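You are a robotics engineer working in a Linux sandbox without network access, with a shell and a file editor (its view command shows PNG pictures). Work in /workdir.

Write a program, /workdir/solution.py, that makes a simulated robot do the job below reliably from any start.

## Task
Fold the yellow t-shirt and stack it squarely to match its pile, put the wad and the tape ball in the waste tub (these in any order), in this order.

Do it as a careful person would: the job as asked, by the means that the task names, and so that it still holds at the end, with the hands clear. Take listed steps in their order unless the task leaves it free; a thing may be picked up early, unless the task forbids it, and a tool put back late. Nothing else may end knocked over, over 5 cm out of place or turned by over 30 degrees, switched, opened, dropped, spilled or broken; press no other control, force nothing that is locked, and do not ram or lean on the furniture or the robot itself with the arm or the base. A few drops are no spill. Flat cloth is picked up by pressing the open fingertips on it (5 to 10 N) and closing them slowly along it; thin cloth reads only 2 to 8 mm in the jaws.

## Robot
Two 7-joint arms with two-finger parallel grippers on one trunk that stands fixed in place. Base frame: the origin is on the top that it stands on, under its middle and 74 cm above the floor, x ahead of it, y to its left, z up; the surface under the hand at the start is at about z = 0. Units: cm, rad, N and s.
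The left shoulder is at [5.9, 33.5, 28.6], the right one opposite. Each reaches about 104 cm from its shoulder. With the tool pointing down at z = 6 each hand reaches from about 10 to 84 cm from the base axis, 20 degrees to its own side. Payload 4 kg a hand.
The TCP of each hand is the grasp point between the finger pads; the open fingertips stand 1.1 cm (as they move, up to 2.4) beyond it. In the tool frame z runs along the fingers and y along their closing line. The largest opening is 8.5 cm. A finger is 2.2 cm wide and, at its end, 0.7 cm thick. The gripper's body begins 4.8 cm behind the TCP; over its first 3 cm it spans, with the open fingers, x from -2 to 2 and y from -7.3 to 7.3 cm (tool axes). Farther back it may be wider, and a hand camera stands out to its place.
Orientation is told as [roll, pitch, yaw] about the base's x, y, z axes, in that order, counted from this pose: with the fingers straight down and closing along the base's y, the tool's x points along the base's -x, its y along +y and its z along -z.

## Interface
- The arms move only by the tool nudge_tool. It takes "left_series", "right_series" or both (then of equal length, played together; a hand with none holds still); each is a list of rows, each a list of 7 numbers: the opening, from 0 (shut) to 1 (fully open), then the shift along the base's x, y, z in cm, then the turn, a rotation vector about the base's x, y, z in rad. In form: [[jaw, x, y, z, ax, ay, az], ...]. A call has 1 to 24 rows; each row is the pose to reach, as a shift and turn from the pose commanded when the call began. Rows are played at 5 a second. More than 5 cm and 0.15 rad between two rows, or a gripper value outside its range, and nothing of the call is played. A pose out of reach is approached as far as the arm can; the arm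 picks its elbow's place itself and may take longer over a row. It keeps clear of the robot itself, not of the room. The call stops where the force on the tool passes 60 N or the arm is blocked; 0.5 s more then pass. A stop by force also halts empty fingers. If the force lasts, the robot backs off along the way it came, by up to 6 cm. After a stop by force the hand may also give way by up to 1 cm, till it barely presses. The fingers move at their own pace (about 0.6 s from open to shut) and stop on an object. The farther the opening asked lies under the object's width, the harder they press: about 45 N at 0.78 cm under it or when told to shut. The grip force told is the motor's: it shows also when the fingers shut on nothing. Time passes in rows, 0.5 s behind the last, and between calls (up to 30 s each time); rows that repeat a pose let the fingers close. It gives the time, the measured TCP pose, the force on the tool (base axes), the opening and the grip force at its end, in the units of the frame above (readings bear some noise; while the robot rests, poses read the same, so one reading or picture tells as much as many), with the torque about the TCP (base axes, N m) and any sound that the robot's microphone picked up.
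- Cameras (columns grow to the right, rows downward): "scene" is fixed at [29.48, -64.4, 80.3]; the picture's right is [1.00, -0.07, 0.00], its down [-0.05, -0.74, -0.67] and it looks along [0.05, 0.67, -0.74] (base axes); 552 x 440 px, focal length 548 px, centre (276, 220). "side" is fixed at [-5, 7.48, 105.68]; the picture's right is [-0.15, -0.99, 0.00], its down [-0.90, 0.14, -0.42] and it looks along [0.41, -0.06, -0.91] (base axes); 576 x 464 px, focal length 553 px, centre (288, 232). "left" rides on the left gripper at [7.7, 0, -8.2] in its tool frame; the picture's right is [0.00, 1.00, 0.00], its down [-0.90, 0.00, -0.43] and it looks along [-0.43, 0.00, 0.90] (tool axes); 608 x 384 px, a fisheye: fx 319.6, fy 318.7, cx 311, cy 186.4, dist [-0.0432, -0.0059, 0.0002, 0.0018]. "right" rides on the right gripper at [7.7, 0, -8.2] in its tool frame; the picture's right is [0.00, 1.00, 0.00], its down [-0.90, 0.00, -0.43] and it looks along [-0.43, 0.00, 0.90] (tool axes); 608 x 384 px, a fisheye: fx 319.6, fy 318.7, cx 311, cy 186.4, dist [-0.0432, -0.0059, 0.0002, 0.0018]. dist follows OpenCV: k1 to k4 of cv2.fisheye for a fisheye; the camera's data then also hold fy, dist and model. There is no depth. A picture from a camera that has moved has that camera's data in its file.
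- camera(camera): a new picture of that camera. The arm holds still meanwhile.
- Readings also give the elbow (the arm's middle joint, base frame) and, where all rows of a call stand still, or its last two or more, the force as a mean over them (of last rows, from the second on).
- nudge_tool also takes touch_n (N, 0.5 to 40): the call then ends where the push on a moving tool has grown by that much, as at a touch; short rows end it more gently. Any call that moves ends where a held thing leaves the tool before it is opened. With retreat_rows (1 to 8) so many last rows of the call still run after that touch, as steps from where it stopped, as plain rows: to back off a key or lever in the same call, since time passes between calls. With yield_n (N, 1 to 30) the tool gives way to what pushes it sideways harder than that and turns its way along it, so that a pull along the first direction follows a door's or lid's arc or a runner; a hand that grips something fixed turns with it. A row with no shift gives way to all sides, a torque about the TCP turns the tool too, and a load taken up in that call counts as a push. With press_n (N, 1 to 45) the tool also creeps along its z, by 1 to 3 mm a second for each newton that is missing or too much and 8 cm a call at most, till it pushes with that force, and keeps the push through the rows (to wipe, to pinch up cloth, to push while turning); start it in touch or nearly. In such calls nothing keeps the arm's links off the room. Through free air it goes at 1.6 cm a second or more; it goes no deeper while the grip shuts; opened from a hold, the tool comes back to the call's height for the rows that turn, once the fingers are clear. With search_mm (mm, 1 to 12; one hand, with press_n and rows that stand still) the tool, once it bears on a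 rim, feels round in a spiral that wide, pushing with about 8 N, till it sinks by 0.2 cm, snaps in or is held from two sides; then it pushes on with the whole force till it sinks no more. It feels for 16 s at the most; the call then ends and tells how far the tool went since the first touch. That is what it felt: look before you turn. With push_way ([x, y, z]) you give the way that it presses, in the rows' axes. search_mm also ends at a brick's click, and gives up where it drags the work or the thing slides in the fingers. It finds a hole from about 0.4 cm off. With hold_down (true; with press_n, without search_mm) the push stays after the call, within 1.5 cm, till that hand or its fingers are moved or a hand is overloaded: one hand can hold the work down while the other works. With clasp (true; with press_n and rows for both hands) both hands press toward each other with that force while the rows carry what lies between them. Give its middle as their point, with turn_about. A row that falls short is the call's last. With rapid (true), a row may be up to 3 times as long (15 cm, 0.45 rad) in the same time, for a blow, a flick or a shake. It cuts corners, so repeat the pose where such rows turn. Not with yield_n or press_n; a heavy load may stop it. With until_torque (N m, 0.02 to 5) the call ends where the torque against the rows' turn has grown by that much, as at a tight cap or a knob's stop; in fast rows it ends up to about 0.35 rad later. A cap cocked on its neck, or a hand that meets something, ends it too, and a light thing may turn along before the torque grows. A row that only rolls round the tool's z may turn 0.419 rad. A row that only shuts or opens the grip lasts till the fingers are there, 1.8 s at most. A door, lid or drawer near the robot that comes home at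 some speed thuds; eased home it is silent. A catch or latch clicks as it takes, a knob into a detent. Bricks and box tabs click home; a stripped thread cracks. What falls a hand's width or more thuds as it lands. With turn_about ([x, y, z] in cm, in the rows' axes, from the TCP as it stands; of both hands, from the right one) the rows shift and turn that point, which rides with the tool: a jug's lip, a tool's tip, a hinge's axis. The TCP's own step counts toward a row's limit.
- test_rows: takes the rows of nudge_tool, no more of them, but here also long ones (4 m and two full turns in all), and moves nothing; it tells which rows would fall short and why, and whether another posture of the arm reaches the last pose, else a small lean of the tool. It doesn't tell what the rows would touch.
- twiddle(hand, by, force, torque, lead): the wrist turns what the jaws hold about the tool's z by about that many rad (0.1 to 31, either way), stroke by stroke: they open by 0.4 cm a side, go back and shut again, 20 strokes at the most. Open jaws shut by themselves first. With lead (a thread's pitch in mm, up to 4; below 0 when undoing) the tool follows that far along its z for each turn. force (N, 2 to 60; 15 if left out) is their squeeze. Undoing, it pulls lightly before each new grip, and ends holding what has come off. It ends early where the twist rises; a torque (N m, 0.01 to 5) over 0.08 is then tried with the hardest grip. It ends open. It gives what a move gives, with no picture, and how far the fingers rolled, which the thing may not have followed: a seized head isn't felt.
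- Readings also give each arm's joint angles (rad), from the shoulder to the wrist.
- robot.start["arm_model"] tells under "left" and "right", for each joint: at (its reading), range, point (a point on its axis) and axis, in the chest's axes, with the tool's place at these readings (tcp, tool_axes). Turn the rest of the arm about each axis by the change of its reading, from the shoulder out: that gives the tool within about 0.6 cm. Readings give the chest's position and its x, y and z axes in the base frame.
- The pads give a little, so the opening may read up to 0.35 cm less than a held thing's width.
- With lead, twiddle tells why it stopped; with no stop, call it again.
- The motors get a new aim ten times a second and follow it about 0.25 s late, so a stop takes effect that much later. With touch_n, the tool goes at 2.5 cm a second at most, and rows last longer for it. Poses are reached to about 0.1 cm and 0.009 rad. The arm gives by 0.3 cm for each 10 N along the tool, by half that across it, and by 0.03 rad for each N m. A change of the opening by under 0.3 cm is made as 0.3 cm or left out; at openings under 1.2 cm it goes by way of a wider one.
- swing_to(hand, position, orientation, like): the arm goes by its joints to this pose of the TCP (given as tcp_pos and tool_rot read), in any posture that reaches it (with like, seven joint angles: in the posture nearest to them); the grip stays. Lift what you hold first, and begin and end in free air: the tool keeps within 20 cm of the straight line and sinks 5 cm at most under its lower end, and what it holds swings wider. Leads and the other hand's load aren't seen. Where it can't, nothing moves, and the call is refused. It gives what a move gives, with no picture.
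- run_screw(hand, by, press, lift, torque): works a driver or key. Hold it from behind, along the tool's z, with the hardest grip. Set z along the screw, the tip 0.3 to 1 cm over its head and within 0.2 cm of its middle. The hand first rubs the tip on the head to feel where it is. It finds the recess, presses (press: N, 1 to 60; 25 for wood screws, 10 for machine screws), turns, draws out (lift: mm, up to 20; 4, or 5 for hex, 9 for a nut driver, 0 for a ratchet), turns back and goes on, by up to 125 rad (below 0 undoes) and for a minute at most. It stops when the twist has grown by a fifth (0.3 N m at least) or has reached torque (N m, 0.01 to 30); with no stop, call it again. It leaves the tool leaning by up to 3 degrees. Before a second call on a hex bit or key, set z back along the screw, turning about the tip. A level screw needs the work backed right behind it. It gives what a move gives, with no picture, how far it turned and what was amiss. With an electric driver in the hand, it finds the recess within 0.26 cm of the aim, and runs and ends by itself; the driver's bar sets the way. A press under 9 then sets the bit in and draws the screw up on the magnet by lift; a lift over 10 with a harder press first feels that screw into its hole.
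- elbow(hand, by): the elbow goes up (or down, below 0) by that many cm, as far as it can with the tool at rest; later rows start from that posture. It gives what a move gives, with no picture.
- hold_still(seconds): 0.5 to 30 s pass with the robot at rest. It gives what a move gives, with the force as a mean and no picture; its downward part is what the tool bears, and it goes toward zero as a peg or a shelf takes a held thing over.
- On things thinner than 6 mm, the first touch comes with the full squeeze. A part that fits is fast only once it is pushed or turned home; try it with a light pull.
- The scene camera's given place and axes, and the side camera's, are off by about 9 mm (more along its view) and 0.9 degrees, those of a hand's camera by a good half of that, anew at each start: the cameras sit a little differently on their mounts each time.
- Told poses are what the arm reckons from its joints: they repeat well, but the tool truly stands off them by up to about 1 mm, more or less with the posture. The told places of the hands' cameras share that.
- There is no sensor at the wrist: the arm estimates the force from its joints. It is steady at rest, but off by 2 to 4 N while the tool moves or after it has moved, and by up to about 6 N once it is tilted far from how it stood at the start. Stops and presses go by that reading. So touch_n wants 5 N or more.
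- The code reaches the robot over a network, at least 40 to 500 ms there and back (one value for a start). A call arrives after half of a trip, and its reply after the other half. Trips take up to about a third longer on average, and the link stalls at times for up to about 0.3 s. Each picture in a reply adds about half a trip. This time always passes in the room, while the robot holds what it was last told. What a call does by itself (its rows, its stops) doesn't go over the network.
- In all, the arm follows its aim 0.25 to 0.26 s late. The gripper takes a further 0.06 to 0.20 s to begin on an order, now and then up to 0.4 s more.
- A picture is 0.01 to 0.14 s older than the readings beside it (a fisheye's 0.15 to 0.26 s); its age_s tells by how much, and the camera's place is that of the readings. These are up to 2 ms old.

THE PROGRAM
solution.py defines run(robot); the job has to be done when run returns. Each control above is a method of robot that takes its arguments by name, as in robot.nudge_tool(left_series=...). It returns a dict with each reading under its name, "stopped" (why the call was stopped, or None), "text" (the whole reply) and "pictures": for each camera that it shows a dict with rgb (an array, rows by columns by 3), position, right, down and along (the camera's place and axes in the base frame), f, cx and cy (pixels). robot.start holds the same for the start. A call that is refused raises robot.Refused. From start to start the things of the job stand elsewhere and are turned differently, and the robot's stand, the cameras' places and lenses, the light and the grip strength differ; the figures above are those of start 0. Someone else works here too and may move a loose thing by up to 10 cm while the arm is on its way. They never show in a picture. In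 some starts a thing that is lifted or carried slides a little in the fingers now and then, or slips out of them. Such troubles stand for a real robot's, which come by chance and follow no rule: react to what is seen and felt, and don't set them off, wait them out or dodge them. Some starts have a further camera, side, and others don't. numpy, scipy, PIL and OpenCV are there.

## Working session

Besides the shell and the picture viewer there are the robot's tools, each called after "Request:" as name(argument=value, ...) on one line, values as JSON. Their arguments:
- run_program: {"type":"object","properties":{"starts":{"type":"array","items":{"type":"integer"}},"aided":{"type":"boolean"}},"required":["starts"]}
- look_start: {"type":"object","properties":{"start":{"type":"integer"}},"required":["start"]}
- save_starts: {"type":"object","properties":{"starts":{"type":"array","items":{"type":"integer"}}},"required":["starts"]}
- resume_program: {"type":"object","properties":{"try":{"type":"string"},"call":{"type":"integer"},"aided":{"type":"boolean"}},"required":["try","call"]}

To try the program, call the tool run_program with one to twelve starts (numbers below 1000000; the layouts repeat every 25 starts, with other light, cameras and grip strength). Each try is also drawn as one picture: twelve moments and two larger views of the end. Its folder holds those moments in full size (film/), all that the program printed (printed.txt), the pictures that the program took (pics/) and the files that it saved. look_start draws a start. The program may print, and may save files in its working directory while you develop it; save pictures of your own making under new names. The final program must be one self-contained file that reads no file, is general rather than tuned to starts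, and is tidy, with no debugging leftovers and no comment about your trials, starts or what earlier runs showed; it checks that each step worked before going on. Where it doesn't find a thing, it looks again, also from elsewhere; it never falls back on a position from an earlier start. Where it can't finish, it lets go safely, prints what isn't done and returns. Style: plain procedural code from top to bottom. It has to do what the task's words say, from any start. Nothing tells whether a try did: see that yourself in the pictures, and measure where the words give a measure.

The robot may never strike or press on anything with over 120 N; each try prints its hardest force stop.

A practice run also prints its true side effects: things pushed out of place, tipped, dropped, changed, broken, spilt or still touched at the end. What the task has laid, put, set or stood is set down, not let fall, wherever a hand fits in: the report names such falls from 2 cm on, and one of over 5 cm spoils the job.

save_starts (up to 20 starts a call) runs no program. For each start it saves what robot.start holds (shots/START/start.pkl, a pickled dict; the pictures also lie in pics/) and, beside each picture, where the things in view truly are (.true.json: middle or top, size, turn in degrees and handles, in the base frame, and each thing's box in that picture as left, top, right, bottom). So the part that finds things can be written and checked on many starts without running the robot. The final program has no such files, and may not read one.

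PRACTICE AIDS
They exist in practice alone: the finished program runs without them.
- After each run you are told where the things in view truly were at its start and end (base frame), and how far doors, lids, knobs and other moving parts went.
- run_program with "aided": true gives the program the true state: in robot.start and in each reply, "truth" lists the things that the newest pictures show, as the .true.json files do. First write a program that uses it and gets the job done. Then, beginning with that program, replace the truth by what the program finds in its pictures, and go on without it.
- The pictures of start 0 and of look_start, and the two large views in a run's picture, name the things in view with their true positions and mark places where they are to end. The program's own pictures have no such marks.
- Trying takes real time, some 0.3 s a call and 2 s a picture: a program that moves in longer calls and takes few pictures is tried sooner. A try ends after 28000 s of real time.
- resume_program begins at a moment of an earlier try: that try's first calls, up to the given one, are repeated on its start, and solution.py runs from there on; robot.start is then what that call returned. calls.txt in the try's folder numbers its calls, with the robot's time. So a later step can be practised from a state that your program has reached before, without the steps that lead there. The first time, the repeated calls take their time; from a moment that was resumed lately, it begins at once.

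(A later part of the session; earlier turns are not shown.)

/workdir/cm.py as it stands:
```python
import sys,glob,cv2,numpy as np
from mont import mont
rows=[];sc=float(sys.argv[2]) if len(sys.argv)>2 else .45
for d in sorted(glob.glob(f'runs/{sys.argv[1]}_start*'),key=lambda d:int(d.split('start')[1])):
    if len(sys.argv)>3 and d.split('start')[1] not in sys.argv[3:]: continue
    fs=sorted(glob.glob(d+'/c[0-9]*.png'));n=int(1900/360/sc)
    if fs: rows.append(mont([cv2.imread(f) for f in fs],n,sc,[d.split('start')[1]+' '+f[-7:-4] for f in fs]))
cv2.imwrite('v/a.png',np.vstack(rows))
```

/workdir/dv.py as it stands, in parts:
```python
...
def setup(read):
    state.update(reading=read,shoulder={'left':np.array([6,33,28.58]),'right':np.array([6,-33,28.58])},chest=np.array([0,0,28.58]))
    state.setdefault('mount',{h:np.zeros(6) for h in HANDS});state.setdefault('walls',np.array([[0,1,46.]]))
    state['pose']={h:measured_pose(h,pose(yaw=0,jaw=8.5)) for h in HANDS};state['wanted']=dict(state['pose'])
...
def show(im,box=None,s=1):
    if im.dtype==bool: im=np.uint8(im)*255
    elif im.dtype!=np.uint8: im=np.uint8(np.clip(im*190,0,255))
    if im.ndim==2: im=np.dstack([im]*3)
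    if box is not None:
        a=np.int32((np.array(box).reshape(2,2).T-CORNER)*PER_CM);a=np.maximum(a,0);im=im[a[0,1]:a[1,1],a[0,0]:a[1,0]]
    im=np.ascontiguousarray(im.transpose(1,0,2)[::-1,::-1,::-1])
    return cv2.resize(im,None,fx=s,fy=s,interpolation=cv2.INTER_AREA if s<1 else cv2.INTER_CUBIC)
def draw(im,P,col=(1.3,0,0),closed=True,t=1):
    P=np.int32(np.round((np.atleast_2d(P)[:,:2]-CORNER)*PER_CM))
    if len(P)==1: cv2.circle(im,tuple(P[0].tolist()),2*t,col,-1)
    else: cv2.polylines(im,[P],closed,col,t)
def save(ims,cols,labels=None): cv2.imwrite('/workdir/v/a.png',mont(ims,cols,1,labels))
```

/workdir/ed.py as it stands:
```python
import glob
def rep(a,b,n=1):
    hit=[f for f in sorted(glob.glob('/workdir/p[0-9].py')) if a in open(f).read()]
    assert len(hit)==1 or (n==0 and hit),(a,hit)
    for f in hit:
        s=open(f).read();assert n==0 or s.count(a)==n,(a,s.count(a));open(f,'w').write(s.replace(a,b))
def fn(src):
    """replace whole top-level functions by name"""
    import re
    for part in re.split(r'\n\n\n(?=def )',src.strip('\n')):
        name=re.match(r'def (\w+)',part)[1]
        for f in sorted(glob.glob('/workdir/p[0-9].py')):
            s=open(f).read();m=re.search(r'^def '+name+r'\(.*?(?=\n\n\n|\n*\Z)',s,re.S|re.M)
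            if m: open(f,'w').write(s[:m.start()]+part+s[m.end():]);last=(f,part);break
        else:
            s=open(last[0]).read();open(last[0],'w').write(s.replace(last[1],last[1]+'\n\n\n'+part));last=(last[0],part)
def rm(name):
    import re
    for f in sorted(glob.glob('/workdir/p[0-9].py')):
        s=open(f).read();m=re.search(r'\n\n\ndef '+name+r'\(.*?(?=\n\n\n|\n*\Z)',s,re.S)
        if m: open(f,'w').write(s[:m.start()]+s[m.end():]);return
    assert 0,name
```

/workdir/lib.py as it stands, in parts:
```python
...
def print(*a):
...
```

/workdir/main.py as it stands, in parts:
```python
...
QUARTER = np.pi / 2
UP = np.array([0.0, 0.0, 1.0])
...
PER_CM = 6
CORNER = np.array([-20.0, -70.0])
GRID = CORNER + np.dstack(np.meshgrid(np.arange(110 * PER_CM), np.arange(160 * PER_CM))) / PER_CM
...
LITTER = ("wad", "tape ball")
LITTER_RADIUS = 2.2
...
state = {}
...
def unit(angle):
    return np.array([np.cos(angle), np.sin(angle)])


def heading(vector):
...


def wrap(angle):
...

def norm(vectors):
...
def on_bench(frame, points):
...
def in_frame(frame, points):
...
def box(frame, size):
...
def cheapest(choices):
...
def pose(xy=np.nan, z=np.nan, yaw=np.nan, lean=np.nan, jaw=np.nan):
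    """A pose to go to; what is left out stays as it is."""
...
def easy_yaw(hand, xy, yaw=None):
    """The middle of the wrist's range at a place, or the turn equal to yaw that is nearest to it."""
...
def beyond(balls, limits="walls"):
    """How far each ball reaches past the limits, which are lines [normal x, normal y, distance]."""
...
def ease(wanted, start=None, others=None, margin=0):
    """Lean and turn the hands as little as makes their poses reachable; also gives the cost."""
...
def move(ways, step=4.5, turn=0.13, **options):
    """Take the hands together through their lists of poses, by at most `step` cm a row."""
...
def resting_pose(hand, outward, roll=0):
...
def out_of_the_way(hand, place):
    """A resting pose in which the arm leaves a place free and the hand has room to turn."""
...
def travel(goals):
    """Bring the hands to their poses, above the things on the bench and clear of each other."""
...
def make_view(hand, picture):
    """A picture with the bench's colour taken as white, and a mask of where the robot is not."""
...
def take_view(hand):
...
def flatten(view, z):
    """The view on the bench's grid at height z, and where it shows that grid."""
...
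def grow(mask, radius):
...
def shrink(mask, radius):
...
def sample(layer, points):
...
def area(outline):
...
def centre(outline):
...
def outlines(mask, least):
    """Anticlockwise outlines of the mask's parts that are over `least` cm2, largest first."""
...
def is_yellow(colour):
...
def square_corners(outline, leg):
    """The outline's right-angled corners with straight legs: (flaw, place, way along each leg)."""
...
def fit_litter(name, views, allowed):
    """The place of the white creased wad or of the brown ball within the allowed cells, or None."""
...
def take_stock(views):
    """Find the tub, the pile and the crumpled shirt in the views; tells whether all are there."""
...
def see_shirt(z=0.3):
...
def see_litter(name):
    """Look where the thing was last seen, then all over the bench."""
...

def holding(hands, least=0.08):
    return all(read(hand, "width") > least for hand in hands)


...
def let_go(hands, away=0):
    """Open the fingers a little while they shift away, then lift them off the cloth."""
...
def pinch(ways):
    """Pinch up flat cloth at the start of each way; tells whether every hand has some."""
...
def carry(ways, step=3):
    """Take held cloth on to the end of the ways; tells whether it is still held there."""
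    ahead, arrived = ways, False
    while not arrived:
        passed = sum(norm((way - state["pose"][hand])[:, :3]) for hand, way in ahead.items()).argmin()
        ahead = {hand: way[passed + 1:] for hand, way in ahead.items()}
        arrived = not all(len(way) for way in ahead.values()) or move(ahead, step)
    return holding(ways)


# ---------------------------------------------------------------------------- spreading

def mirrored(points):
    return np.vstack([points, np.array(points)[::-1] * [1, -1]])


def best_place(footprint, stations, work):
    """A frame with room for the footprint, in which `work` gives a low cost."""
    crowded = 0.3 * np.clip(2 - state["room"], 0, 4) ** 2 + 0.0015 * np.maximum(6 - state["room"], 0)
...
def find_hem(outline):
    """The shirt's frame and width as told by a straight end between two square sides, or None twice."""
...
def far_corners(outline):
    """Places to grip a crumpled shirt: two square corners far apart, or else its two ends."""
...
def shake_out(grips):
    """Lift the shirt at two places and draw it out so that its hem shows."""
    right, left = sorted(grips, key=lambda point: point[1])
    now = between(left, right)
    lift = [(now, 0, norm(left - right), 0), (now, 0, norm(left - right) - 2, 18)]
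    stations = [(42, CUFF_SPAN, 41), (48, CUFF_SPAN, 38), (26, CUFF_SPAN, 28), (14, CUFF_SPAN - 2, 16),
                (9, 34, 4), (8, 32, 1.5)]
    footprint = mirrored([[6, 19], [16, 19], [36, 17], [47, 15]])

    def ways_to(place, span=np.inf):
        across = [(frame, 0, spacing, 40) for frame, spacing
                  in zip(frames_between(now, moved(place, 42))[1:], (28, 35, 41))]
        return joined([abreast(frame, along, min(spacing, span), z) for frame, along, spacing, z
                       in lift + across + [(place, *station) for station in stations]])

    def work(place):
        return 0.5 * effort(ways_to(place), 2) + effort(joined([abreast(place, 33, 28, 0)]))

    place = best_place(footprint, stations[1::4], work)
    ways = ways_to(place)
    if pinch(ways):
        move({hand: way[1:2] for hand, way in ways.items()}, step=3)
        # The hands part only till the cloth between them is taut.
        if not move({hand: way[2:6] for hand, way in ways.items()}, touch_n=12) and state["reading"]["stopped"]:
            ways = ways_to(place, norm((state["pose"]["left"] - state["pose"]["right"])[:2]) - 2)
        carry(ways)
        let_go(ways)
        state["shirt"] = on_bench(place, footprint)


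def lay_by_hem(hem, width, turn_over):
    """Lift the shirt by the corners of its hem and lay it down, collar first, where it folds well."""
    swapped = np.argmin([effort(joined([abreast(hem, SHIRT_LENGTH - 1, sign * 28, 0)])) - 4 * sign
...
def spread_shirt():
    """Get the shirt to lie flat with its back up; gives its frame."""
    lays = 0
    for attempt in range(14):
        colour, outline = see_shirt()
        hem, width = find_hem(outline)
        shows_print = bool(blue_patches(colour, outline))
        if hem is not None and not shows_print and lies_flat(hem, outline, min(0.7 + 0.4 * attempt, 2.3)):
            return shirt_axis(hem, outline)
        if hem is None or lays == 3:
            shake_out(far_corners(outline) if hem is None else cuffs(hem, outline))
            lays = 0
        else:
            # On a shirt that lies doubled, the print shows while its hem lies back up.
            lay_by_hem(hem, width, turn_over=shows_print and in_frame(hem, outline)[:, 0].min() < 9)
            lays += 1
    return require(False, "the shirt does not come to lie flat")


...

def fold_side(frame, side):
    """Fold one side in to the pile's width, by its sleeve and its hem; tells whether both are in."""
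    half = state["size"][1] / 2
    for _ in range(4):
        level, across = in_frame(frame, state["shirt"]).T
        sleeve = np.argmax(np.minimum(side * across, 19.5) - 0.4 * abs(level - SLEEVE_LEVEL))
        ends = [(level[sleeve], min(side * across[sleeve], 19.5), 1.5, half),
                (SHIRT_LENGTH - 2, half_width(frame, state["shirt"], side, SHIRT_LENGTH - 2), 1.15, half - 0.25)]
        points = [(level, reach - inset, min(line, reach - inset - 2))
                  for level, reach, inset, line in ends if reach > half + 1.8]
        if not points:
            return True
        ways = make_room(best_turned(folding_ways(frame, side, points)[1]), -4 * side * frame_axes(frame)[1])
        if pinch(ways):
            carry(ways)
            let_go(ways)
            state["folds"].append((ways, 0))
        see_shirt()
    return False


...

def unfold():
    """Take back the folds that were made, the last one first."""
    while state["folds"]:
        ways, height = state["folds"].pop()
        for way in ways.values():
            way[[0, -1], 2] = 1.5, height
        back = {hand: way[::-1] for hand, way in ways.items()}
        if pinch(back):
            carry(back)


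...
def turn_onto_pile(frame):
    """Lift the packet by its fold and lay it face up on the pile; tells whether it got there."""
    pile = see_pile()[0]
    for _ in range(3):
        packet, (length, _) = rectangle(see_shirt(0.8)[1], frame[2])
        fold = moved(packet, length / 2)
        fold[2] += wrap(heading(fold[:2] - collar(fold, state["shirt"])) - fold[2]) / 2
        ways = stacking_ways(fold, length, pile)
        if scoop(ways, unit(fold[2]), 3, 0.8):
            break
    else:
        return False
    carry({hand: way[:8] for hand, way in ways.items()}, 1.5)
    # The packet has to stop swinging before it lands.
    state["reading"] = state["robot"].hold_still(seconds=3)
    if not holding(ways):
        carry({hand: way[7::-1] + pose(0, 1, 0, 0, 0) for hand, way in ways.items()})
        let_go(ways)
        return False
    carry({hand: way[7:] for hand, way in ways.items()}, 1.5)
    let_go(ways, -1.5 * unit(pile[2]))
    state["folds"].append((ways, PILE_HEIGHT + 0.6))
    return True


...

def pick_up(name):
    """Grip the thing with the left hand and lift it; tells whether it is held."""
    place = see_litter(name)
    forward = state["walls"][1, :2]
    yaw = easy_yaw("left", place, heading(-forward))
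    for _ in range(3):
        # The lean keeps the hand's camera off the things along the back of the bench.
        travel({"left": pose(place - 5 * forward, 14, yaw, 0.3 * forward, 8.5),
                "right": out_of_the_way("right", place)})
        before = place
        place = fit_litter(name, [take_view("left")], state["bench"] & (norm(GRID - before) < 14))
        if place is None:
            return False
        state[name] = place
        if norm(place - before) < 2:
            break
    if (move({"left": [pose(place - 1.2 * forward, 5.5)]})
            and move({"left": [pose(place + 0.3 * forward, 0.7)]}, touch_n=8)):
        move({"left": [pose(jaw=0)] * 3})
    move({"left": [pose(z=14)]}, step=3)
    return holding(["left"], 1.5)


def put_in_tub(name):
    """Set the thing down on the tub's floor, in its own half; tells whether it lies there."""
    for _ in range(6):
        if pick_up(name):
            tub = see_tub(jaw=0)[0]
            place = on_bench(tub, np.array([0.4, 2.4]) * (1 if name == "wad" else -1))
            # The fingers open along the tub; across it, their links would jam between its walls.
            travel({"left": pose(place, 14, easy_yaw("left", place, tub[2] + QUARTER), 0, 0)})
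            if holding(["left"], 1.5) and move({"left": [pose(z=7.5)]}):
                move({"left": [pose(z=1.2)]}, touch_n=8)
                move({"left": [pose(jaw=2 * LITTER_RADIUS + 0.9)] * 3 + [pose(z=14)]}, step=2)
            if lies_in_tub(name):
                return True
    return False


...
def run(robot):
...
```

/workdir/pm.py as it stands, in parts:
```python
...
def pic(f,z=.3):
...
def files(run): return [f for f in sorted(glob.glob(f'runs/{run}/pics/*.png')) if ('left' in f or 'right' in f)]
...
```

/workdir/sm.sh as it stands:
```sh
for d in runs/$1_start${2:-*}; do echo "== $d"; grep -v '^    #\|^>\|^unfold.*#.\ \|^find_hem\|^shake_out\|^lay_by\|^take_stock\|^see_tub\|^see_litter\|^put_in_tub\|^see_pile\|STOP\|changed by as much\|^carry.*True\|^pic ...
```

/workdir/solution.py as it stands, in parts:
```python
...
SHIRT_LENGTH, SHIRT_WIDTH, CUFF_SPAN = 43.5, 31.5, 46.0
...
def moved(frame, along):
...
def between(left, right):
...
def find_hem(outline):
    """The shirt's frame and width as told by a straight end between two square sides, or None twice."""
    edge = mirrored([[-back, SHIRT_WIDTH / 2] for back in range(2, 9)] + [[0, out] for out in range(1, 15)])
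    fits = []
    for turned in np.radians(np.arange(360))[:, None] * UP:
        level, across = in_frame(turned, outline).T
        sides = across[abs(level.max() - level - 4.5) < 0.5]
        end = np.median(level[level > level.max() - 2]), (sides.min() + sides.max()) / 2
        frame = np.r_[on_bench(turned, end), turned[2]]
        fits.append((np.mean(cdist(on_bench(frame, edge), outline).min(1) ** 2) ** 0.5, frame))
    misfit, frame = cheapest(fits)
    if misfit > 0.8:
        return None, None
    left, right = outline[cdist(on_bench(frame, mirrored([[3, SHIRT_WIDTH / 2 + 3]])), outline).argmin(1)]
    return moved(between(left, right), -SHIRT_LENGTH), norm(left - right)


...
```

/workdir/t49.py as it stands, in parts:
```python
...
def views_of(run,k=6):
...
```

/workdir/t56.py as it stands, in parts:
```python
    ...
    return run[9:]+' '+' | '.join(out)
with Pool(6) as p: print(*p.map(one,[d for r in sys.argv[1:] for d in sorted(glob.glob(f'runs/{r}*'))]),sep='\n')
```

View /workdir/v/a.png

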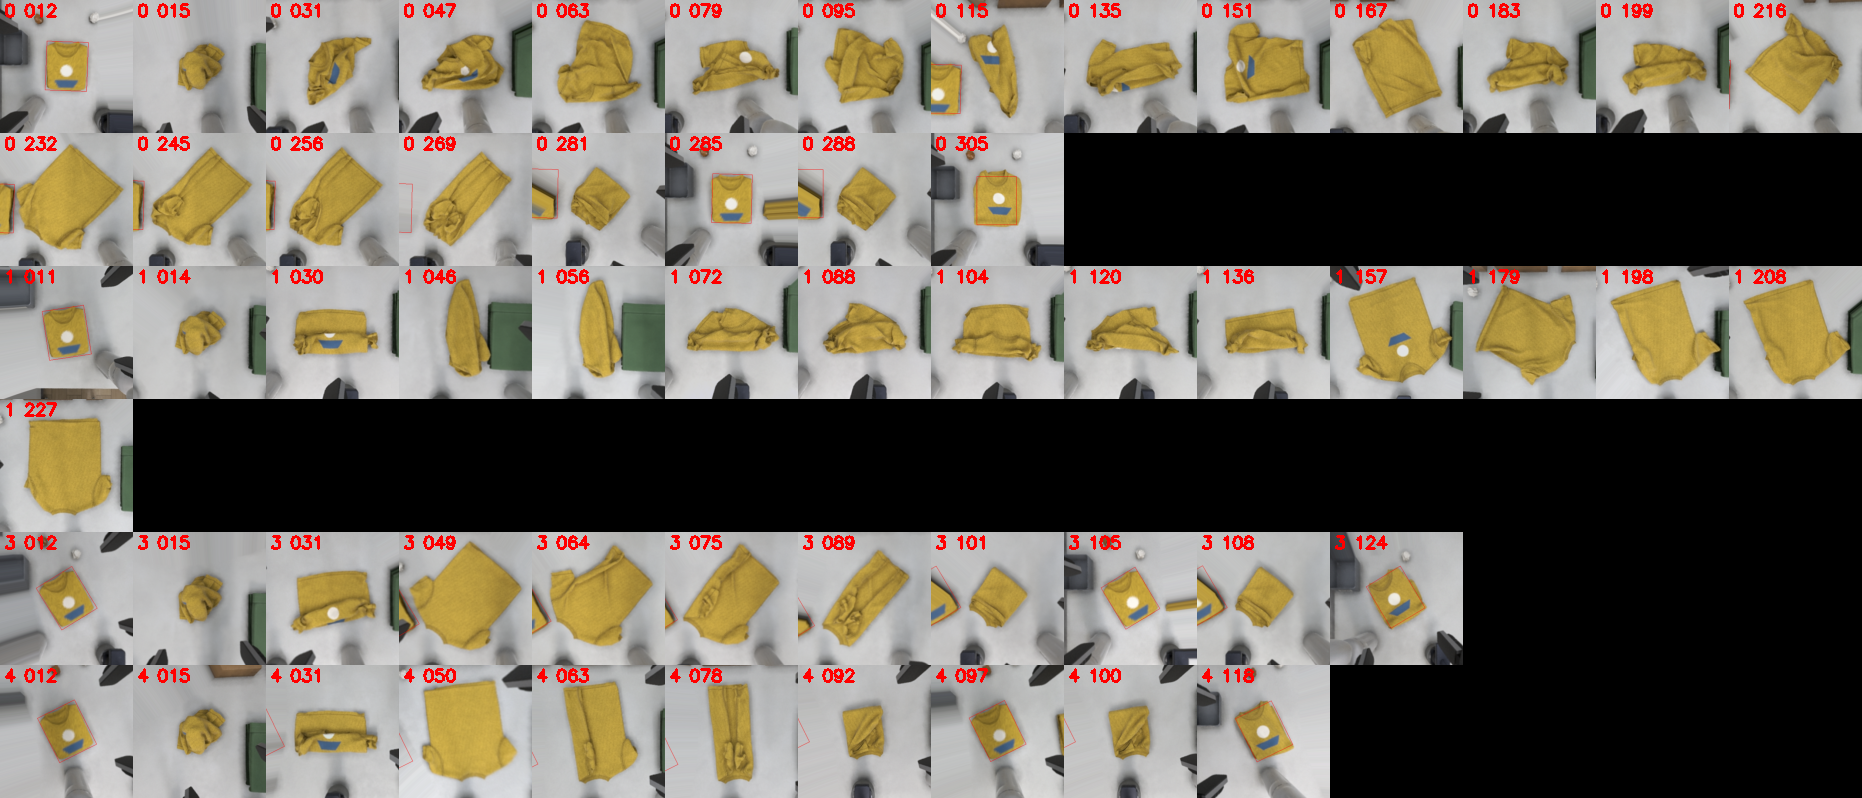

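```bash
cd /workdir && python cm.py 053 .37 5 6; bash sm.sh 053 5 | cut -c1-2500;  bash sm.sh 053 6 | cut -c1-1500
```

```text
== runs/053_start5
unfold None #12;best_place [ 13.11 -28.15 0.2 ] #15;pinch True #20 [0.24, 0.27];lies_flat False #31;best_place [17.74 -1.64 -0.83] #31;pinch True #36 [0.39, 0.36];lies_flat True #48;spread_shirt [17.38 -2.27 -0.8 ] #48;pinch True #53 [0.39, 0.24];fold_side True #61;pinch True #66 [0.48, 0.24];fold_side True #74;pinch True #79 [0.33, 0.39];fold_hem_up True #86;scoop True #97 [0.75, 0.75];FAKE 5 turn_onto_pile;carry False #101;carry False #104;turn_onto_pile False #106;pinch False #114 [3.6, 3.63];pinch False #123 [3.48, 3.63];pinch True #130 [0.39, 0.09];carry False #131;unfold None #131;best_place [ 10.5 -28.5 0.17] #140;pinch False #147 [3.6, 3.63]; [50.89 38.18]]) -> None #147;best_place [ 10.66 -28.05 0.08] #151; ! the left upper arm leant on something, up to 49 N; ! stopped in row 1 (left hand): the arm was blocked (upper arm on something outside); the commanded pose is now the mea; ! the left upper arm leant on something, up to 49 N;pinch False #165 [3.63, 3.69]; [50.5 40.84]]) -> None #165;best_place [ 12. -28.5 0.17] #171;pinch False #178 [3.57, 3.69];best_place [ 12. -28.5 0.17] #184;pinch False #192 [3.63, 3.69];best_place [ 13.5 -28. 0.17] #197;pinch False #204 [3.6, 3.69]; [50.52 38.16]]) -> None #204;best_place [ 12. -28.5 0.17] #209;pinch False #216 [3.57, 3.69];best_place [ 12. -28.5 0.17] #220;pinch False #228 [3.63, 3.69];best_place [ 12. -28.5 0.17] #232;pinch False #239 [3.6, 3.63];best_place [ 12. -28.5 0.17] #243;pinch False #249 [3.57, 3.63];best_place [ 11.84 -28.56 0.18] #253;pinch False #260 [3.63, 3.69]; [50.48 38.33]]) -> None #260;best_place [ 13.5 -27. 0.17] #265;pinch False #272 [3.63, 3.63]; [50.45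 38.32]]) -> None #272;best_place [ 13.5 -28. 0.17] #277;pinch False #284 [3.6, 3.63]; [50.46 38.48]]) -> None #284;best_place [ 13.5 -27. 0.17] #289;pinch False #296 [3.6, 3.63]; [50.46 38.33]]) -> None #296;best_place [ 13. -27. 0.17] #301;pinch False #308 [3.63, 3.69]; [50.47 38.3 ]]) -> None #308;END wall 3213;
== runs/053_start6
unfold None #11;best_place [13.57 4.56 -0.04] #14;pinch True #19 [0.59, 0.59];lies_flat False #30;best_place [12.66 0.95 0.08] #30;pinch True #35 [0.55, 0.73];lies_flat True #49;spread_shirt [13.28 -1.74 0.13] #49;pinch True #54 [0.77, 0.53];fold_side True #62;pinch True #68 [0.59, 0.53];fold_side True #76;pinch True #81 [0.59, 0.73];fold_hem_up True #88;scoop True #99 [0.79, 0.73];FAKE 6 turn_onto_pile;carry False #104;carry False #107;turn_onto_pile False #109;pinch False #117 [3.63, 3.61];pinch False #125 [3.56, 3.61];pinch False #134 [3.63, 3.72];unfold None #134;best_place [13.57 4.56 -0.04] #139;pinch True #144 [0.73, 0.77];best_place [13.57 4.56 -0.04] #155;pinch True #160 [0.68, 0.35];best_place [13.57 4.56 -0.04] #171;pinch True #176 [0.48, 0.64];best_place [13.57 4.56 -0.04] #188;pinch True #193 [0.55, 0.79];lies_flat False #204;best_place [12.66 0.95 0.08] #204;pinch True #209 [0.68, 0.68];lies_flat True #223;spread_shirt [12.79 -2.39 0.16] #223;pinch True #228 [0.77, 0.35];fold_side True #236;pinch True #242 [0.73, 0.55];fold_side True #250;pinch True #255 [0.55, 0.44];fold_hem_up True #262;scoop True #273 [0.84, 0.68];turn_onto_pile True #281;covers_pile True #286;END wall 3441;grep: warning: stray \ before white space
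grep: warning: stray \ before white space
```

View /workdir/v/a.png

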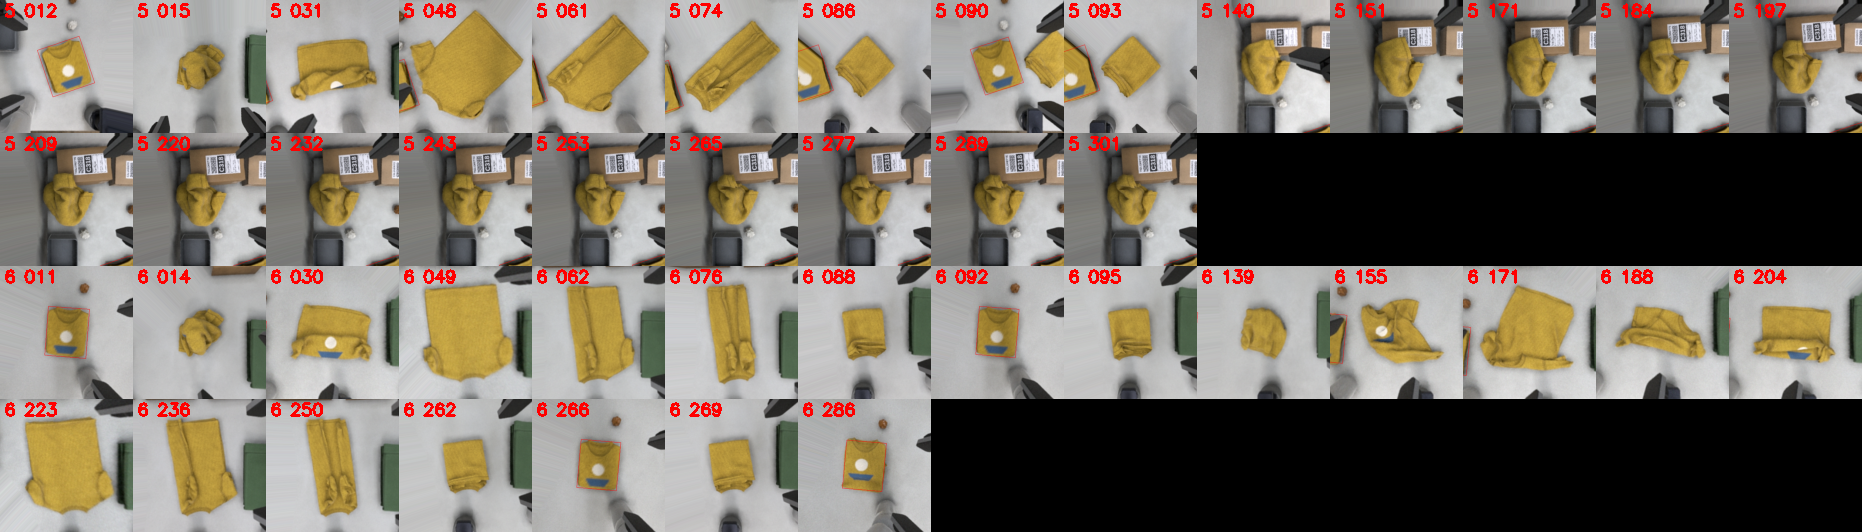

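```bash
cd /workdir && cat > t57.py <<'EOF'
from dv import *
def load(run):
    out=[]
    for c in sorted(glob.glob(f'runs/{run}/c[0-9]*.png')):
        k=c[-7:-4];f=glob.glob(f'runs/{run}/v{k}?.pk')[0];p=pickle.load(open(f,'rb'));p['rgb']=cv2.imdecode(p['rgb'],1)
        setup(p['read']);state['pose']=p['pose'];state['mount']=p['mount'];v=make_view(p['hand'],p);col,seen=flatten(v,.3)
        T=[t for t in p['truth'] if t['name']=='yellow t-shirt']
        if not T: continue
        O=outlines(shrink(grow(is_yellow(col),.4),.4),100);o=min(O,key=lambda o:norm(centre(o)-T[0]['centre'][:2]))
        out.append((run[9:]+' '+k,np.float16(col),o,T[0]))
    return out
if __name__=='__main__':
    R=[r for run,a,b in(('053_start0',30,220),('053_start1',46,230),('053_start6',139,205)) for r in load(run) if a<=int(r[0][-3:])<=b]
    pickle.dump(R,open('crumples.pk','wb'));print(len(R),R[0][3])
EOF
python t57.py; cat > t58.py <<'EOF'
from dv import *
R=pickle.load(open('crumples.pk','rb'));ims=[];lab=[]
for name,col,o,T in R:
    col=np.float32(col).copy();hem,w=find_hem(o)
    K=[k for k in T if 'corner' in k][0]
    for p in T[K][:2]: draw(col,np.array(p),(0,1.3,0),t=4)
    for f,p,l in square_corners(o,7): draw(col,np.array([p+7*l[0],p,p+7*l[1]]),(0,0,1.3),False,2 if f<.5 else 1)
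    for p in far_corners(o): draw(col,p,(1.3,0,0),t=3)
    if hem is not None: draw(col,on_bench(hem,[[43.5,-15],[43.5,15]]),(1.3,0,1.3),t=3)
    c=centre(o);im=cv2.getRectSubPix(np.uint8(np.clip(col*190,0,255)),(380,380),tuple(map(float,((c-CORNER)*PER_CM).round())))
    ims.append(show(im,s=.55));lab.append(name)
save(ims,8,lab)
EOF
python t58.py
```

```text
29 {'name': 'yellow t-shirt', 'centre': [27.9, -22.2, 1.8], 'corners': [[41.5, -38.8, 0.2], [39.9, -16.4, 0.8], [13.2, -10.9, 1.3], [12.2, -12.8, 1.4]], 'top_z': 7.1, 'own_corners': [[31.5, -13.7, 0.2], [36.4, -27.1, 0.2], [41.0, -37.4, 0.3], [16.7, -14.6, 2.2]], 'lies_open': 0.34, 'neck': [35.4, -13.7, 0.3]}
```

View /workdir/v/a.png

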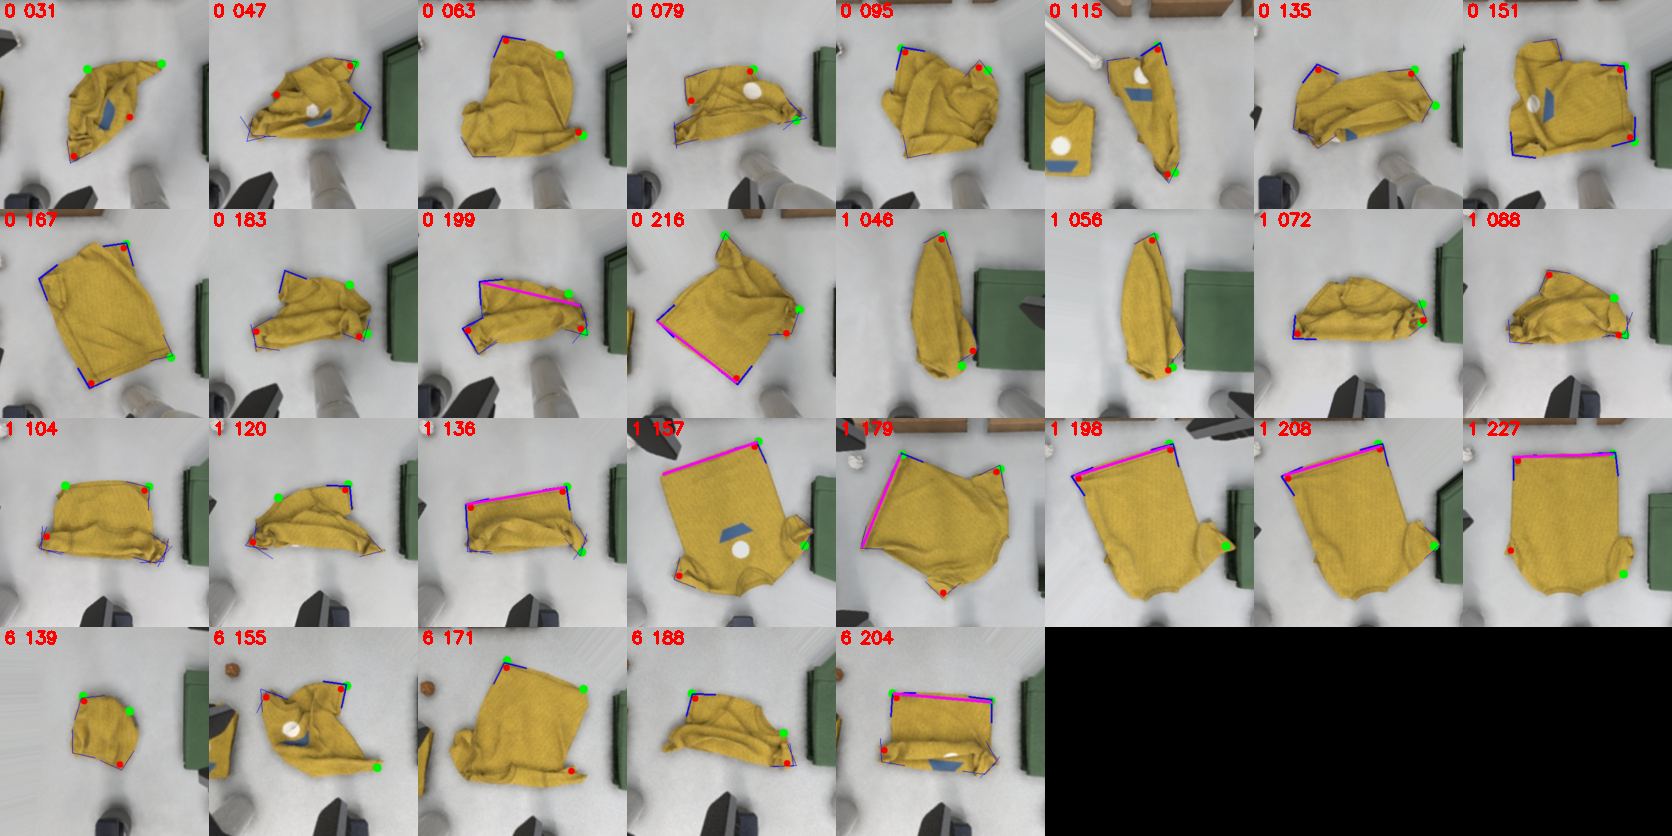

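```bash
cd /workdir && cat > t59.py <<'EOF'
from t57 import *
from multiprocessing import Pool
def fit(outline,W,depth=9):
    edge = mirrored([[-back, W / 2] for back in range(2, depth)] + [[0, out] for out in range(1, int(W/2))])
    fits = []
    for turned in np.radians(np.arange(0,360,2))[:, None] * UP:
        level, across = in_frame(turned, outline).T
        sides = across[abs(level.max() - level - 4.5) < 0.5]
        end = np.median(level[level > level.max() - 2]), (sides.min() + sides.max()) / 2
        frame = np.r_[on_bench(turned, end), turned[2]]
        fits.append((np.mean(cdist(on_bench(frame, edge), outline).min(1) ** 2) ** 0.5, frame))
    misfit, frame = cheapest(fits)
    return misfit,outline[cdist(on_bench(frame, mirrored([[3, W / 2 + 3]])), outline).argmin(1)]
def one(r):
    name,col,o,T=r;H=np.array(T['own_corners'])[:2,:2];s=f'{name} A{area(o):.0f} hemlen {norm(H[0]-H[1]):.0f}'
    for W in(31.5,28,25):
        m,P=fit(o,W);e=min(norm(P-H).max(),norm(P[::-1]-H).max());s+=f' | {m:.2f} e{e:.0f}'
    return s
R=pickle.load(open('crumples.pk','rb'))
R+=[load(f'053_start{n}')[i] for n in(3,4) for i in(0,1)]
with Pool(6) as p: print(*p.map(one,R),sep='\n')
EOF
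python t59.py
```

```text
0 031 A470 hemlen 14 | 1.50 e19 | 1.08 e19 | 0.90 e19
0 047 A603 hemlen 13 | 0.94 e21 | 1.34 e20 | 0.91 e10
0 063 A926 hemlen 20 | 0.94 e35 | 1.13 e18 | 0.96 e5
0 079 A568 hemlen 16 | 0.99 e26 | 1.19 e27 | 1.05 e18
0 095 A823 hemlen 14 | 1.06 e26 | 0.86 e30 | 0.71 e31
0 115 A490 hemlen 12 | 1.15 e28 | 1.43 e27 | 1.49 e30
0 135 A694 hemlen 14 | 1.31 e25 | 1.19 e24 | 0.95 e19
0 151 A1005 hemlen 18 | 1.02 e36 | 1.16 e3 | 0.47 e3
0 167 A1076 hemlen 20 | 1.09 e4 | 0.21 e4 | 0.83 e4
0 183 A532 hemlen 13 | 0.89 e26 | 0.88 e26 | 0.87 e25
0 199 A520 hemlen 13 | 0.78 e24 | 0.95 e21 | 1.19 e21
0 216 A969 hemlen 27 | 0.39 e2 | 0.71 e2 | 1.20 e34
1 046 A557 hemlen 14 | 1.13 e19 | 1.25 e16 | 1.31 e29
1 056 A552 hemlen 14 | 1.14 e19 | 1.26 e16 | 1.33 e29
1 072 A560 hemlen 19 | 1.22 e31 | 1.05 e31 | 0.79 e31
1 088 A537 hemlen 16 | 0.85 e25 | 0.88 e24 | 0.70 e8
1 104 A692 hemlen 27 | 0.95 e23 | 0.61 e2 | 0.82 e4
1 120 A511 hemlen 23 | 1.01 e24 | 1.08 e21 | 1.01 e21
1 136 A541 hemlen 31 | 0.14 e1 | 0.99 e1 | 1.54 e30
1 157 A1381 hemlen 31 | 0.15 e0 | 1.05 e1 | 0.94 e46
1 179 A1235 hemlen 31 | 0.50 e2 | 0.60 e2 | 1.00 e42
1 198 A1284 hemlen 31 | 0.37 e1 | 0.80 e1 | 1.20 e45
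1 208 A1286 hemlen 31 | 0.31 e1 | 0.82 e1 | 1.04 e46
1 227 A1319 hemlen 30 | 0.10 e1 | 0.99 e1 | 1.08 e43
6 139 A328 hemlen 11 | 3.64 e17 | 2.79 e17 | 1.89 e17
6 155 A625 hemlen 19 | 1.40 e10 | 1.17 e26 | 0.81 e27
6 171 A1075 hemlen 23 | 1.01 e3 | 0.43 e3 | 1.02 e3
6 188 A524 hemlen 20 | 1.12 e26 | 1.17 e26 | 0.87 e18
6 204 A671 hemlen 28 | 0.39 e1 | 0.70 e1 | 0.78 e28
3 012 A409 hemlen 7 | 1.15 e34 | 1.06 e32 | 1.12 e31
3 015 A285 hemlen 7 | 3.04 e13 | 2.17 e13 | 1.33 e13
4 012 A610 hemlen 7 | 1.29 e44 | 1.31 e43 | 1.37 e41
4 015 A289 hemlen 7 | 3.00 e13 | 2.17 e13 | 1.33 e13
```

```bash
cd /workdir && python - <<'EOF'
from ed import *
fn('''
def find_hem(outline):
    """The shirt's frame and width as told by a straight end between two square sides, or None twice."""
    fits = []
    for turned in np.radians(np.arange(360))[:, None] * UP:
        level, across = in_frame(turned, outline).T
        sides = across[abs(level.max() - level - 4.5) < 0.5]
        half = np.clip(np.ptp(sides), 0.8 * SHIRT_WIDTH, SHIRT_WIDTH) / 2
        edge = mirrored([[-back, half] for back in range(2, 9)] + [[0, out] for out in np.arange(1, half - 1)])
        end = np.median(level[level > level.max() - 2]), (sides.min() + sides.max()) / 2
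        frame = np.r_[on_bench(turned, end), turned[2]]
        fits.append((np.mean(cdist(on_bench(frame, edge), outline).min(1) ** 2) ** 0.5, frame))
    misfit, frame = cheapest(fits)
    if misfit > 0.65:
        return None, None
    left, right = outline[cdist(on_bench(frame, mirrored([[3, SHIRT_WIDTH / 2 + 3]])), outline).argmin(1)]
    return moved(between(left, right), -SHIRT_LENGTH), norm(left - right)
''')
EOF
cat > t60.py <<'EOF'
from pm import *
import inspect
from multiprocessing import Pool
import importlib.util
sp=importlib.util.spec_from_file_location('old','bak/r052/solution.py');O=importlib.util.module_from_spec(sp);sp.loader.exec_module(O)
def var(mod,name):
    s=inspect.getsource(mod.find_hem).replace('find_hem',name).replace('if misfit > ','if 0 > ').replace('return moved(between(left, right), -SHIRT_LENGTH), norm(left - right)','return misfit,norm(left-right),np.array([left,right])');exec(s,globals())
var(M,'new');var(O,'old')
def one(d):
    run=d[5:];F=files(run)
    if len(F)<15: return ''
    s=run[9:]
    for f in F[8:9]:
        col,v=pic(f);o=min(outlines(shrink(grow(is_yellow(col),.4),.4),100),key=lambda o:norm(centre(o)-v['place'][:2]))
        a,b=new(o),old(o);s+=f' {a[0]:.2f}/{b[0]:.2f} w{a[1]:.1f}'
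    return s
def two(r):
    name,col,o,T=r;H=np.array(T['own_corners'])[:2,:2];m,w,P=new(o);return f'{name} {m:.2f} w{w:.0f} e{min(norm(P-H).max(),norm(P[::-1]-H).max()):.0f}'
with Pool(6) as p:
    print(*p.map(one,[d for r in('049','050','052') for d in sorted(glob.glob(f'runs/{r}*'))]),sep='; ')
    print(*p.map(two,pickle.load(open('crumples.pk','rb'))),sep='; ')
EOF
python t60.py
```

```text
300 0.36/0.41 w28.9; 301 0.27/0.30 w30.1; 302 0.38/0.39 w29.6; 303 0.33/0.40 w30.4; 304 0.36/0.36 w29.5; 306 0.31/0.43 w28.8; 309 0.33/0.40 w28.8; 311 0.37/0.37 w29.7; 312 0.40/0.41 w30.4; 316 0.29/0.36 w30.0; 317 0.30/0.30 w30.9; 318 0.49/0.50 w30.1; 405 0.33/0.35 w30.3; 407 0.35/0.35 w30.0; 408 0.41/0.41 w31.9; ; 413 0.30/0.30 w30.5; 414 0.37/0.39 w30.8; 415 0.57/0.59 w30.4; 419 0.40/0.44 w30.2; 420 0.36/0.38 w30.1; 421 0.36/0.45 w28.5; 423 0.29/0.32 w29.6; 424 0.32/0.42 w28.8; 502 0.39/0.45 w29.6; 507 0.34/0.39 w29.5; 508 0.33/0.36 w29.5; 510 0.40/0.57 w28.2; 512 0.43/0.43 w30.9; 513 0.29/0.29 w30.9; 516 0.39/0.39 w30.4; 518 0.91/0.96 w29.9; 519 0.38/0.41 w29.5; 520 0.35/0.35 w29.7; 522 0.29/0.29 w30.4; 523 0.38/0.38 w30.1
0 031 0.89 w26 e19; 0 047 0.92 w33 e21; 0 063 0.90 w31 e35; 0 079 0.96 w37 e26; 0 095 0.66 w24 e31; 0 115 1.14 w34 e28; 0 135 0.95 w30 e24; 0 151 0.50 w23 e3; 0 167 0.19 w27 e4; 0 183 0.78 w28 e26; 0 199 0.78 w31 e24; 0 216 0.24 w31 e2; 1 046 1.11 w30 e19; 1 056 1.13 w31 e19; 1 072 0.88 w27 e31; 1 088 0.67 w24 e8; 1 104 0.49 w27 e1; 1 120 0.97 w28 e20; 1 136 0.14 w30 e1; 1 157 0.15 w31 e0; 1 179 0.30 w32 e2; 1 198 0.31 w31 e1; 1 208 0.26 w32 e1; 1 227 0.10 w30 e1; 6 139 1.93 w19 e17; 6 155 0.85 w25 e26; 6 171 0.41 w27 e3; 6 188 0.88 w21 e17; 6 204 0.22 w30 e1
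```

```bash
cd /workdir && cat runs/0[2-5]*/log.txt | grep '^pinch.*True' | grep -o '\[[0-9., ]*\]$' | tr -d '[] ' | tr ',' '\n' | sort -n | awk '{a[int($1*20)/20]++} END {for (k in a) print k, a[k]}' | sort -n | head -12 | tr '\n' ';'; echo; grep -c '^carry.*False' runs/0[3-5]*/log.txt | grep -v ':0'; cat runs/0[3-5]*/log.txt | grep -c '^carry.*True'; cat runs/0[3-5]*/log.txt | grep -o ' w0\.[01][0-9]* ' | sort | uniq -c | tr '\n' ';'; grep -B3 -A3 '^pinch.*0.09\]' runs/053_start5/log.txt | cut -c1-200
```

```text
0.05 2;0.1 1;0.15 6;0.2 101;0.25 76;0.3 61;0.35 60;0.4 95;0.45 79;0.5 55;0.55 69;0.6 65;
runs/053_start0/log.txt:2
runs/053_start1/log.txt:1
runs/053_start3/log.txt:1
runs/053_start4/log.txt:1
runs/053_start5/log.txt:3
runs/053_start6/log.txt:2
250
     70  w0.0 ;      1  w0.09 ;      4  w0.15 ;      8  w0.16 ;      5  w0.17 ;      9  w0.19 ;    #128 nudge 1 t=525 | [25.  -8.8 16.4] F[-2. -0. -1.] w2.97 e[15. 15. 65.] j7 -0.3 | [ 49.1 -29.4  16.4] F[ 1. -1.  0.] w3.03 e[ 24. -32.  66.] j7 -0.9
    #129 nudge 5 t=531 | [25.  -8.9  3.4] F[-1. -1.  8.] w3.0 e[18.  8. 60.] j7 -0.4 | [ 49.  -29.3   3. ] F[ 1. -2.  1.] w3.03 e[ 33. -31.  61.] j7 -0.9
    #130 nudge 6 t=542 | [25.1 -8.9  3.2] F[-0. -0.  9.] w0.39 e[18.  8. 60.] j7 -0.4 | [ 49.1 -29.3   2.4] F[-0. -2.  9.] w0.09 e[ 33. -31.  60.] j7 -0.9
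pinch({left,right}) -> True #130 wall=1603 [0.39, 0.09]
    #131 nudge 13 t=546 | [37.2  3.2  3.3] F[-1. -2. -1.] w0.39 e[26. 15. 61.] j7 -0.0 | [ 56.5 -22.1   3.5] F[ 0.  1. -2.] w0.0 e[ 36. -26.  58.] j7 -1.0
carry({left,right}) -> False #131 wall=1626
unfold() -> None #131 wall=1626
```

```bash
cd /workdir && cat > e9.py <<'EOF'
from ed import *
rep("def holding(hands, least=0.08):","def holding(hands, least=0.1):")
rep('''    return holding(ways)


# ---------------------------------------------------------------------------- spreading''','''    return holding(ways)


def take_back(ways):
    """Carry held cloth back to the start of the ways and let it go; tells whether it stayed held."""
    held = carry({hand: np.vstack([way[:0:-1], way[0] + pose(0, 1.5, 0, 0, 0)]) for hand, way in ways.items()})
    let_go(ways)
    return held


# ---------------------------------------------------------------------------- spreading''')
rep("    for attempt in range(14):","    for attempt in range(24):")
rep("        if hem is None or lays == 3:","        if hem is None or width < SHIRT_WIDTH - 4 or lays == 3:")
rep('''def fold_side(frame, side):''','''def fold_over(ways, height):
    """Lay held cloth down at the end of the ways; if one hand loses it, the other takes it back."""
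    if not carry(ways):
        take_back(ways)
        return False
    let_go(ways)
    state["folds"].append((ways, height))
    return True


def fold_side(frame, side):''')
rep('''        if pinch(ways):
            carry(ways)
            let_go(ways)
            state["folds"].append((ways, 0))
        see_shirt()''','''        if pinch(ways) and not fold_over(ways, 0):
            break
        see_shirt()''')
rep('''            carry(ways)
            let_go(ways)
            state["folds"].append((ways, 0.8))
            state["shirt"] = box(moved(hem, size[0] / 2 - length), size)
            break
        see_shirt()
''','''            break
        see_shirt()
    else:
        return False
    if not fold_over(ways, 0.8):
        return False
    state["shirt"] = box(moved(hem, size[0] / 2 - length), size)
''')
fn('''
def unfold():
    """Take back the folds that were made, the last one first, as far as that works."""
    folds, state["folds"] = state["folds"], []
    for ways, height in reversed(folds):
        ends = {hand: [np.r_[way[-1, :2], height, way[-1, 3:]]] for hand, way in ways.items()}
        if not (pinch(ends) and take_back(ways)):
            break
''')
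rep('''        carry({hand: way[7::-1] + pose(0, 1, 0, 0, 0) for hand, way in ways.items()})
        let_go(ways)
        return False''','''        take_back(ways)
        state["folds"] = []
        return False''')
rep('''    for _ in range(3):
        unfold()''','''    for _ in range(4):
        unfold()''')
rep('''def pick_up(name):''','''def grips_round(place):
    """Poses of the left hand round a small thing; in the first, the open fingers have most room."""
    choices = []
    for turn in np.linspace(-1.6, 1.6, 9):
        yaw = easy_yaw("left", place, heading(-state["walls"][1, :2]) + turn)
        # The lean keeps the hand's camera off the things beyond.
        q = pose(place, 0.7, yaw, -0.3 * unit(yaw), 2 * LITTER_RADIUS + 3)
        room = sample(state["room"], place + np.outer([-6.5, -4, 4, 6.5], unit(yaw + QUARTER)))
        choices.append(((np.maximum(3 - room, 0) ** 2).sum() + 2 * ease({"left": q})[1] + turn ** 2, q))
    return [q for _, q in sorted(choices, key=lambda choice: choice[0])]


def pick_up(name):''')
fn('''
def pick_up(name, attempt):
    """Grip the thing with the left hand and lift it; tells whether it is held."""
    place = see_litter(name)
    for _ in range(3):
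        grip = grips_round(place)[attempt // 2]
        back = unit(grip[3])
        travel({"left": pose(place + 5 * back, 14, grip[3], grip[4:6], 8.5),
                "right": out_of_the_way("right", place)})
        place = fit_litter(name, [take_view("left")], state["bench"] & (norm(GRID - place) < 14))
        if place is None:
            return False
        state[name] = place
        if norm(place - grip[:2]) < 2:
            break
    down = (move({"left": [pose(place + 1.5 * back, 6.5, jaw=grip[6])]})
            and move({"left": [pose(place - 0.3 * back, grip[2])]}, touch_n=8))
    if down:
        move({"left": [pose(jaw=0)] * 3})
    move({"left": [pose(z=14)]}, step=3)
    return down and holding(["left"], 1.5)
''')
rep('''    for _ in range(6):
        if pick_up(name):''','''    for attempt in range(8):
        if pick_up(name, attempt):''')
EOF
python e9.py && python -c "import dv" && awk 'length>117' main.py; cat > t61.py <<'EOF'
from t49 import *
def one(d):
    run=d[5:];V=views_of(run);take_stock(V);state['pose']['right']=resting_pose('right',.3);s=run
    for k in LITTER:
        G=grips_round(state[k]);s+=f" {k[:3]} "+str([round(float(wrap(q[3]-heading(-state['walls'][1,:2]))),1) for q in G[:3]])+f" ease {ease({'left':G[0]})[1]:.1f}"
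    im=np.dstack([np.clip(state['room'],0,6)/6]*3)*np.where(state['bench'][...,None],1,[1,.7,.7]);im=np.float32(im)
    for k in LITTER:
        q=grips_round(state[k])[0];draw(im,q[:2]+np.outer([-5,5],unit(q[3]+QUARTER)),(0,0,1.3),False,3)
    for p in on_bench(state['tub'],[[11,-9],[12,0],[0,-10],[24,-10],[20,3]]):
        q=grips_round(p)[0];draw(im,q[:2]+np.outer([-5,5],unit(q[3]+QUARTER)),(0,1,0),False,3);draw(im,q[:2]+np.outer([0,-3],unit(q[3])),(0,1,0),False,2);s+=f" {ease({'left':q})[1]:.1f}"
    t=state['tub'];return s,show(im,(t[0]-25,t[0]+32,t[1]-48,t[1]+12),.8)
with Pool(6) as p: R=p.map(one,[f'runs/{r}' for r in('049_start309','049_start306','049_start300','052_start520','052_start519','052_start512')])
print(*[r[0] for r in R],sep='\n');save([r[1] for r in R],3)
EOF
python t61.py
```

```text
049_start309 wad [-0.8, 0.8, 1.2] ease 0.0 tap [0.8, 0.4, 1.2] ease 0.0 0.0 0.0 0.0 0.0 0.1
049_start306 wad [0.0, 0.4, -0.4] ease 0.0 tap [0.4, 0.0, -0.4] ease 0.0 0.0 0.0 0.0 0.0 0.1
049_start300 wad [0.0, 0.4, -0.4] ease 0.0 tap [0.4, 0.8, 1.2] ease 0.0 0.0 0.1 0.0 0.0 0.1
052_start520 wad [0.4, 0.0, -0.4] ease 0.0 tap [0.4, 0.8, -0.4] ease 0.1 0.0 0.0 0.0 0.0 0.0
052_start519 wad [0.0, 0.4, -0.4] ease 0.0 tap [0.0, 0.4, 0.8] ease 0.1 0.0 0.0 0.0 0.0 0.1
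052_start512 wad [0.0, -0.4, -0.8] ease 0.1 tap [0.0, -0.4, 0.8] ease 0.0 0.0 0.0 0.0 0.0 0.2
```

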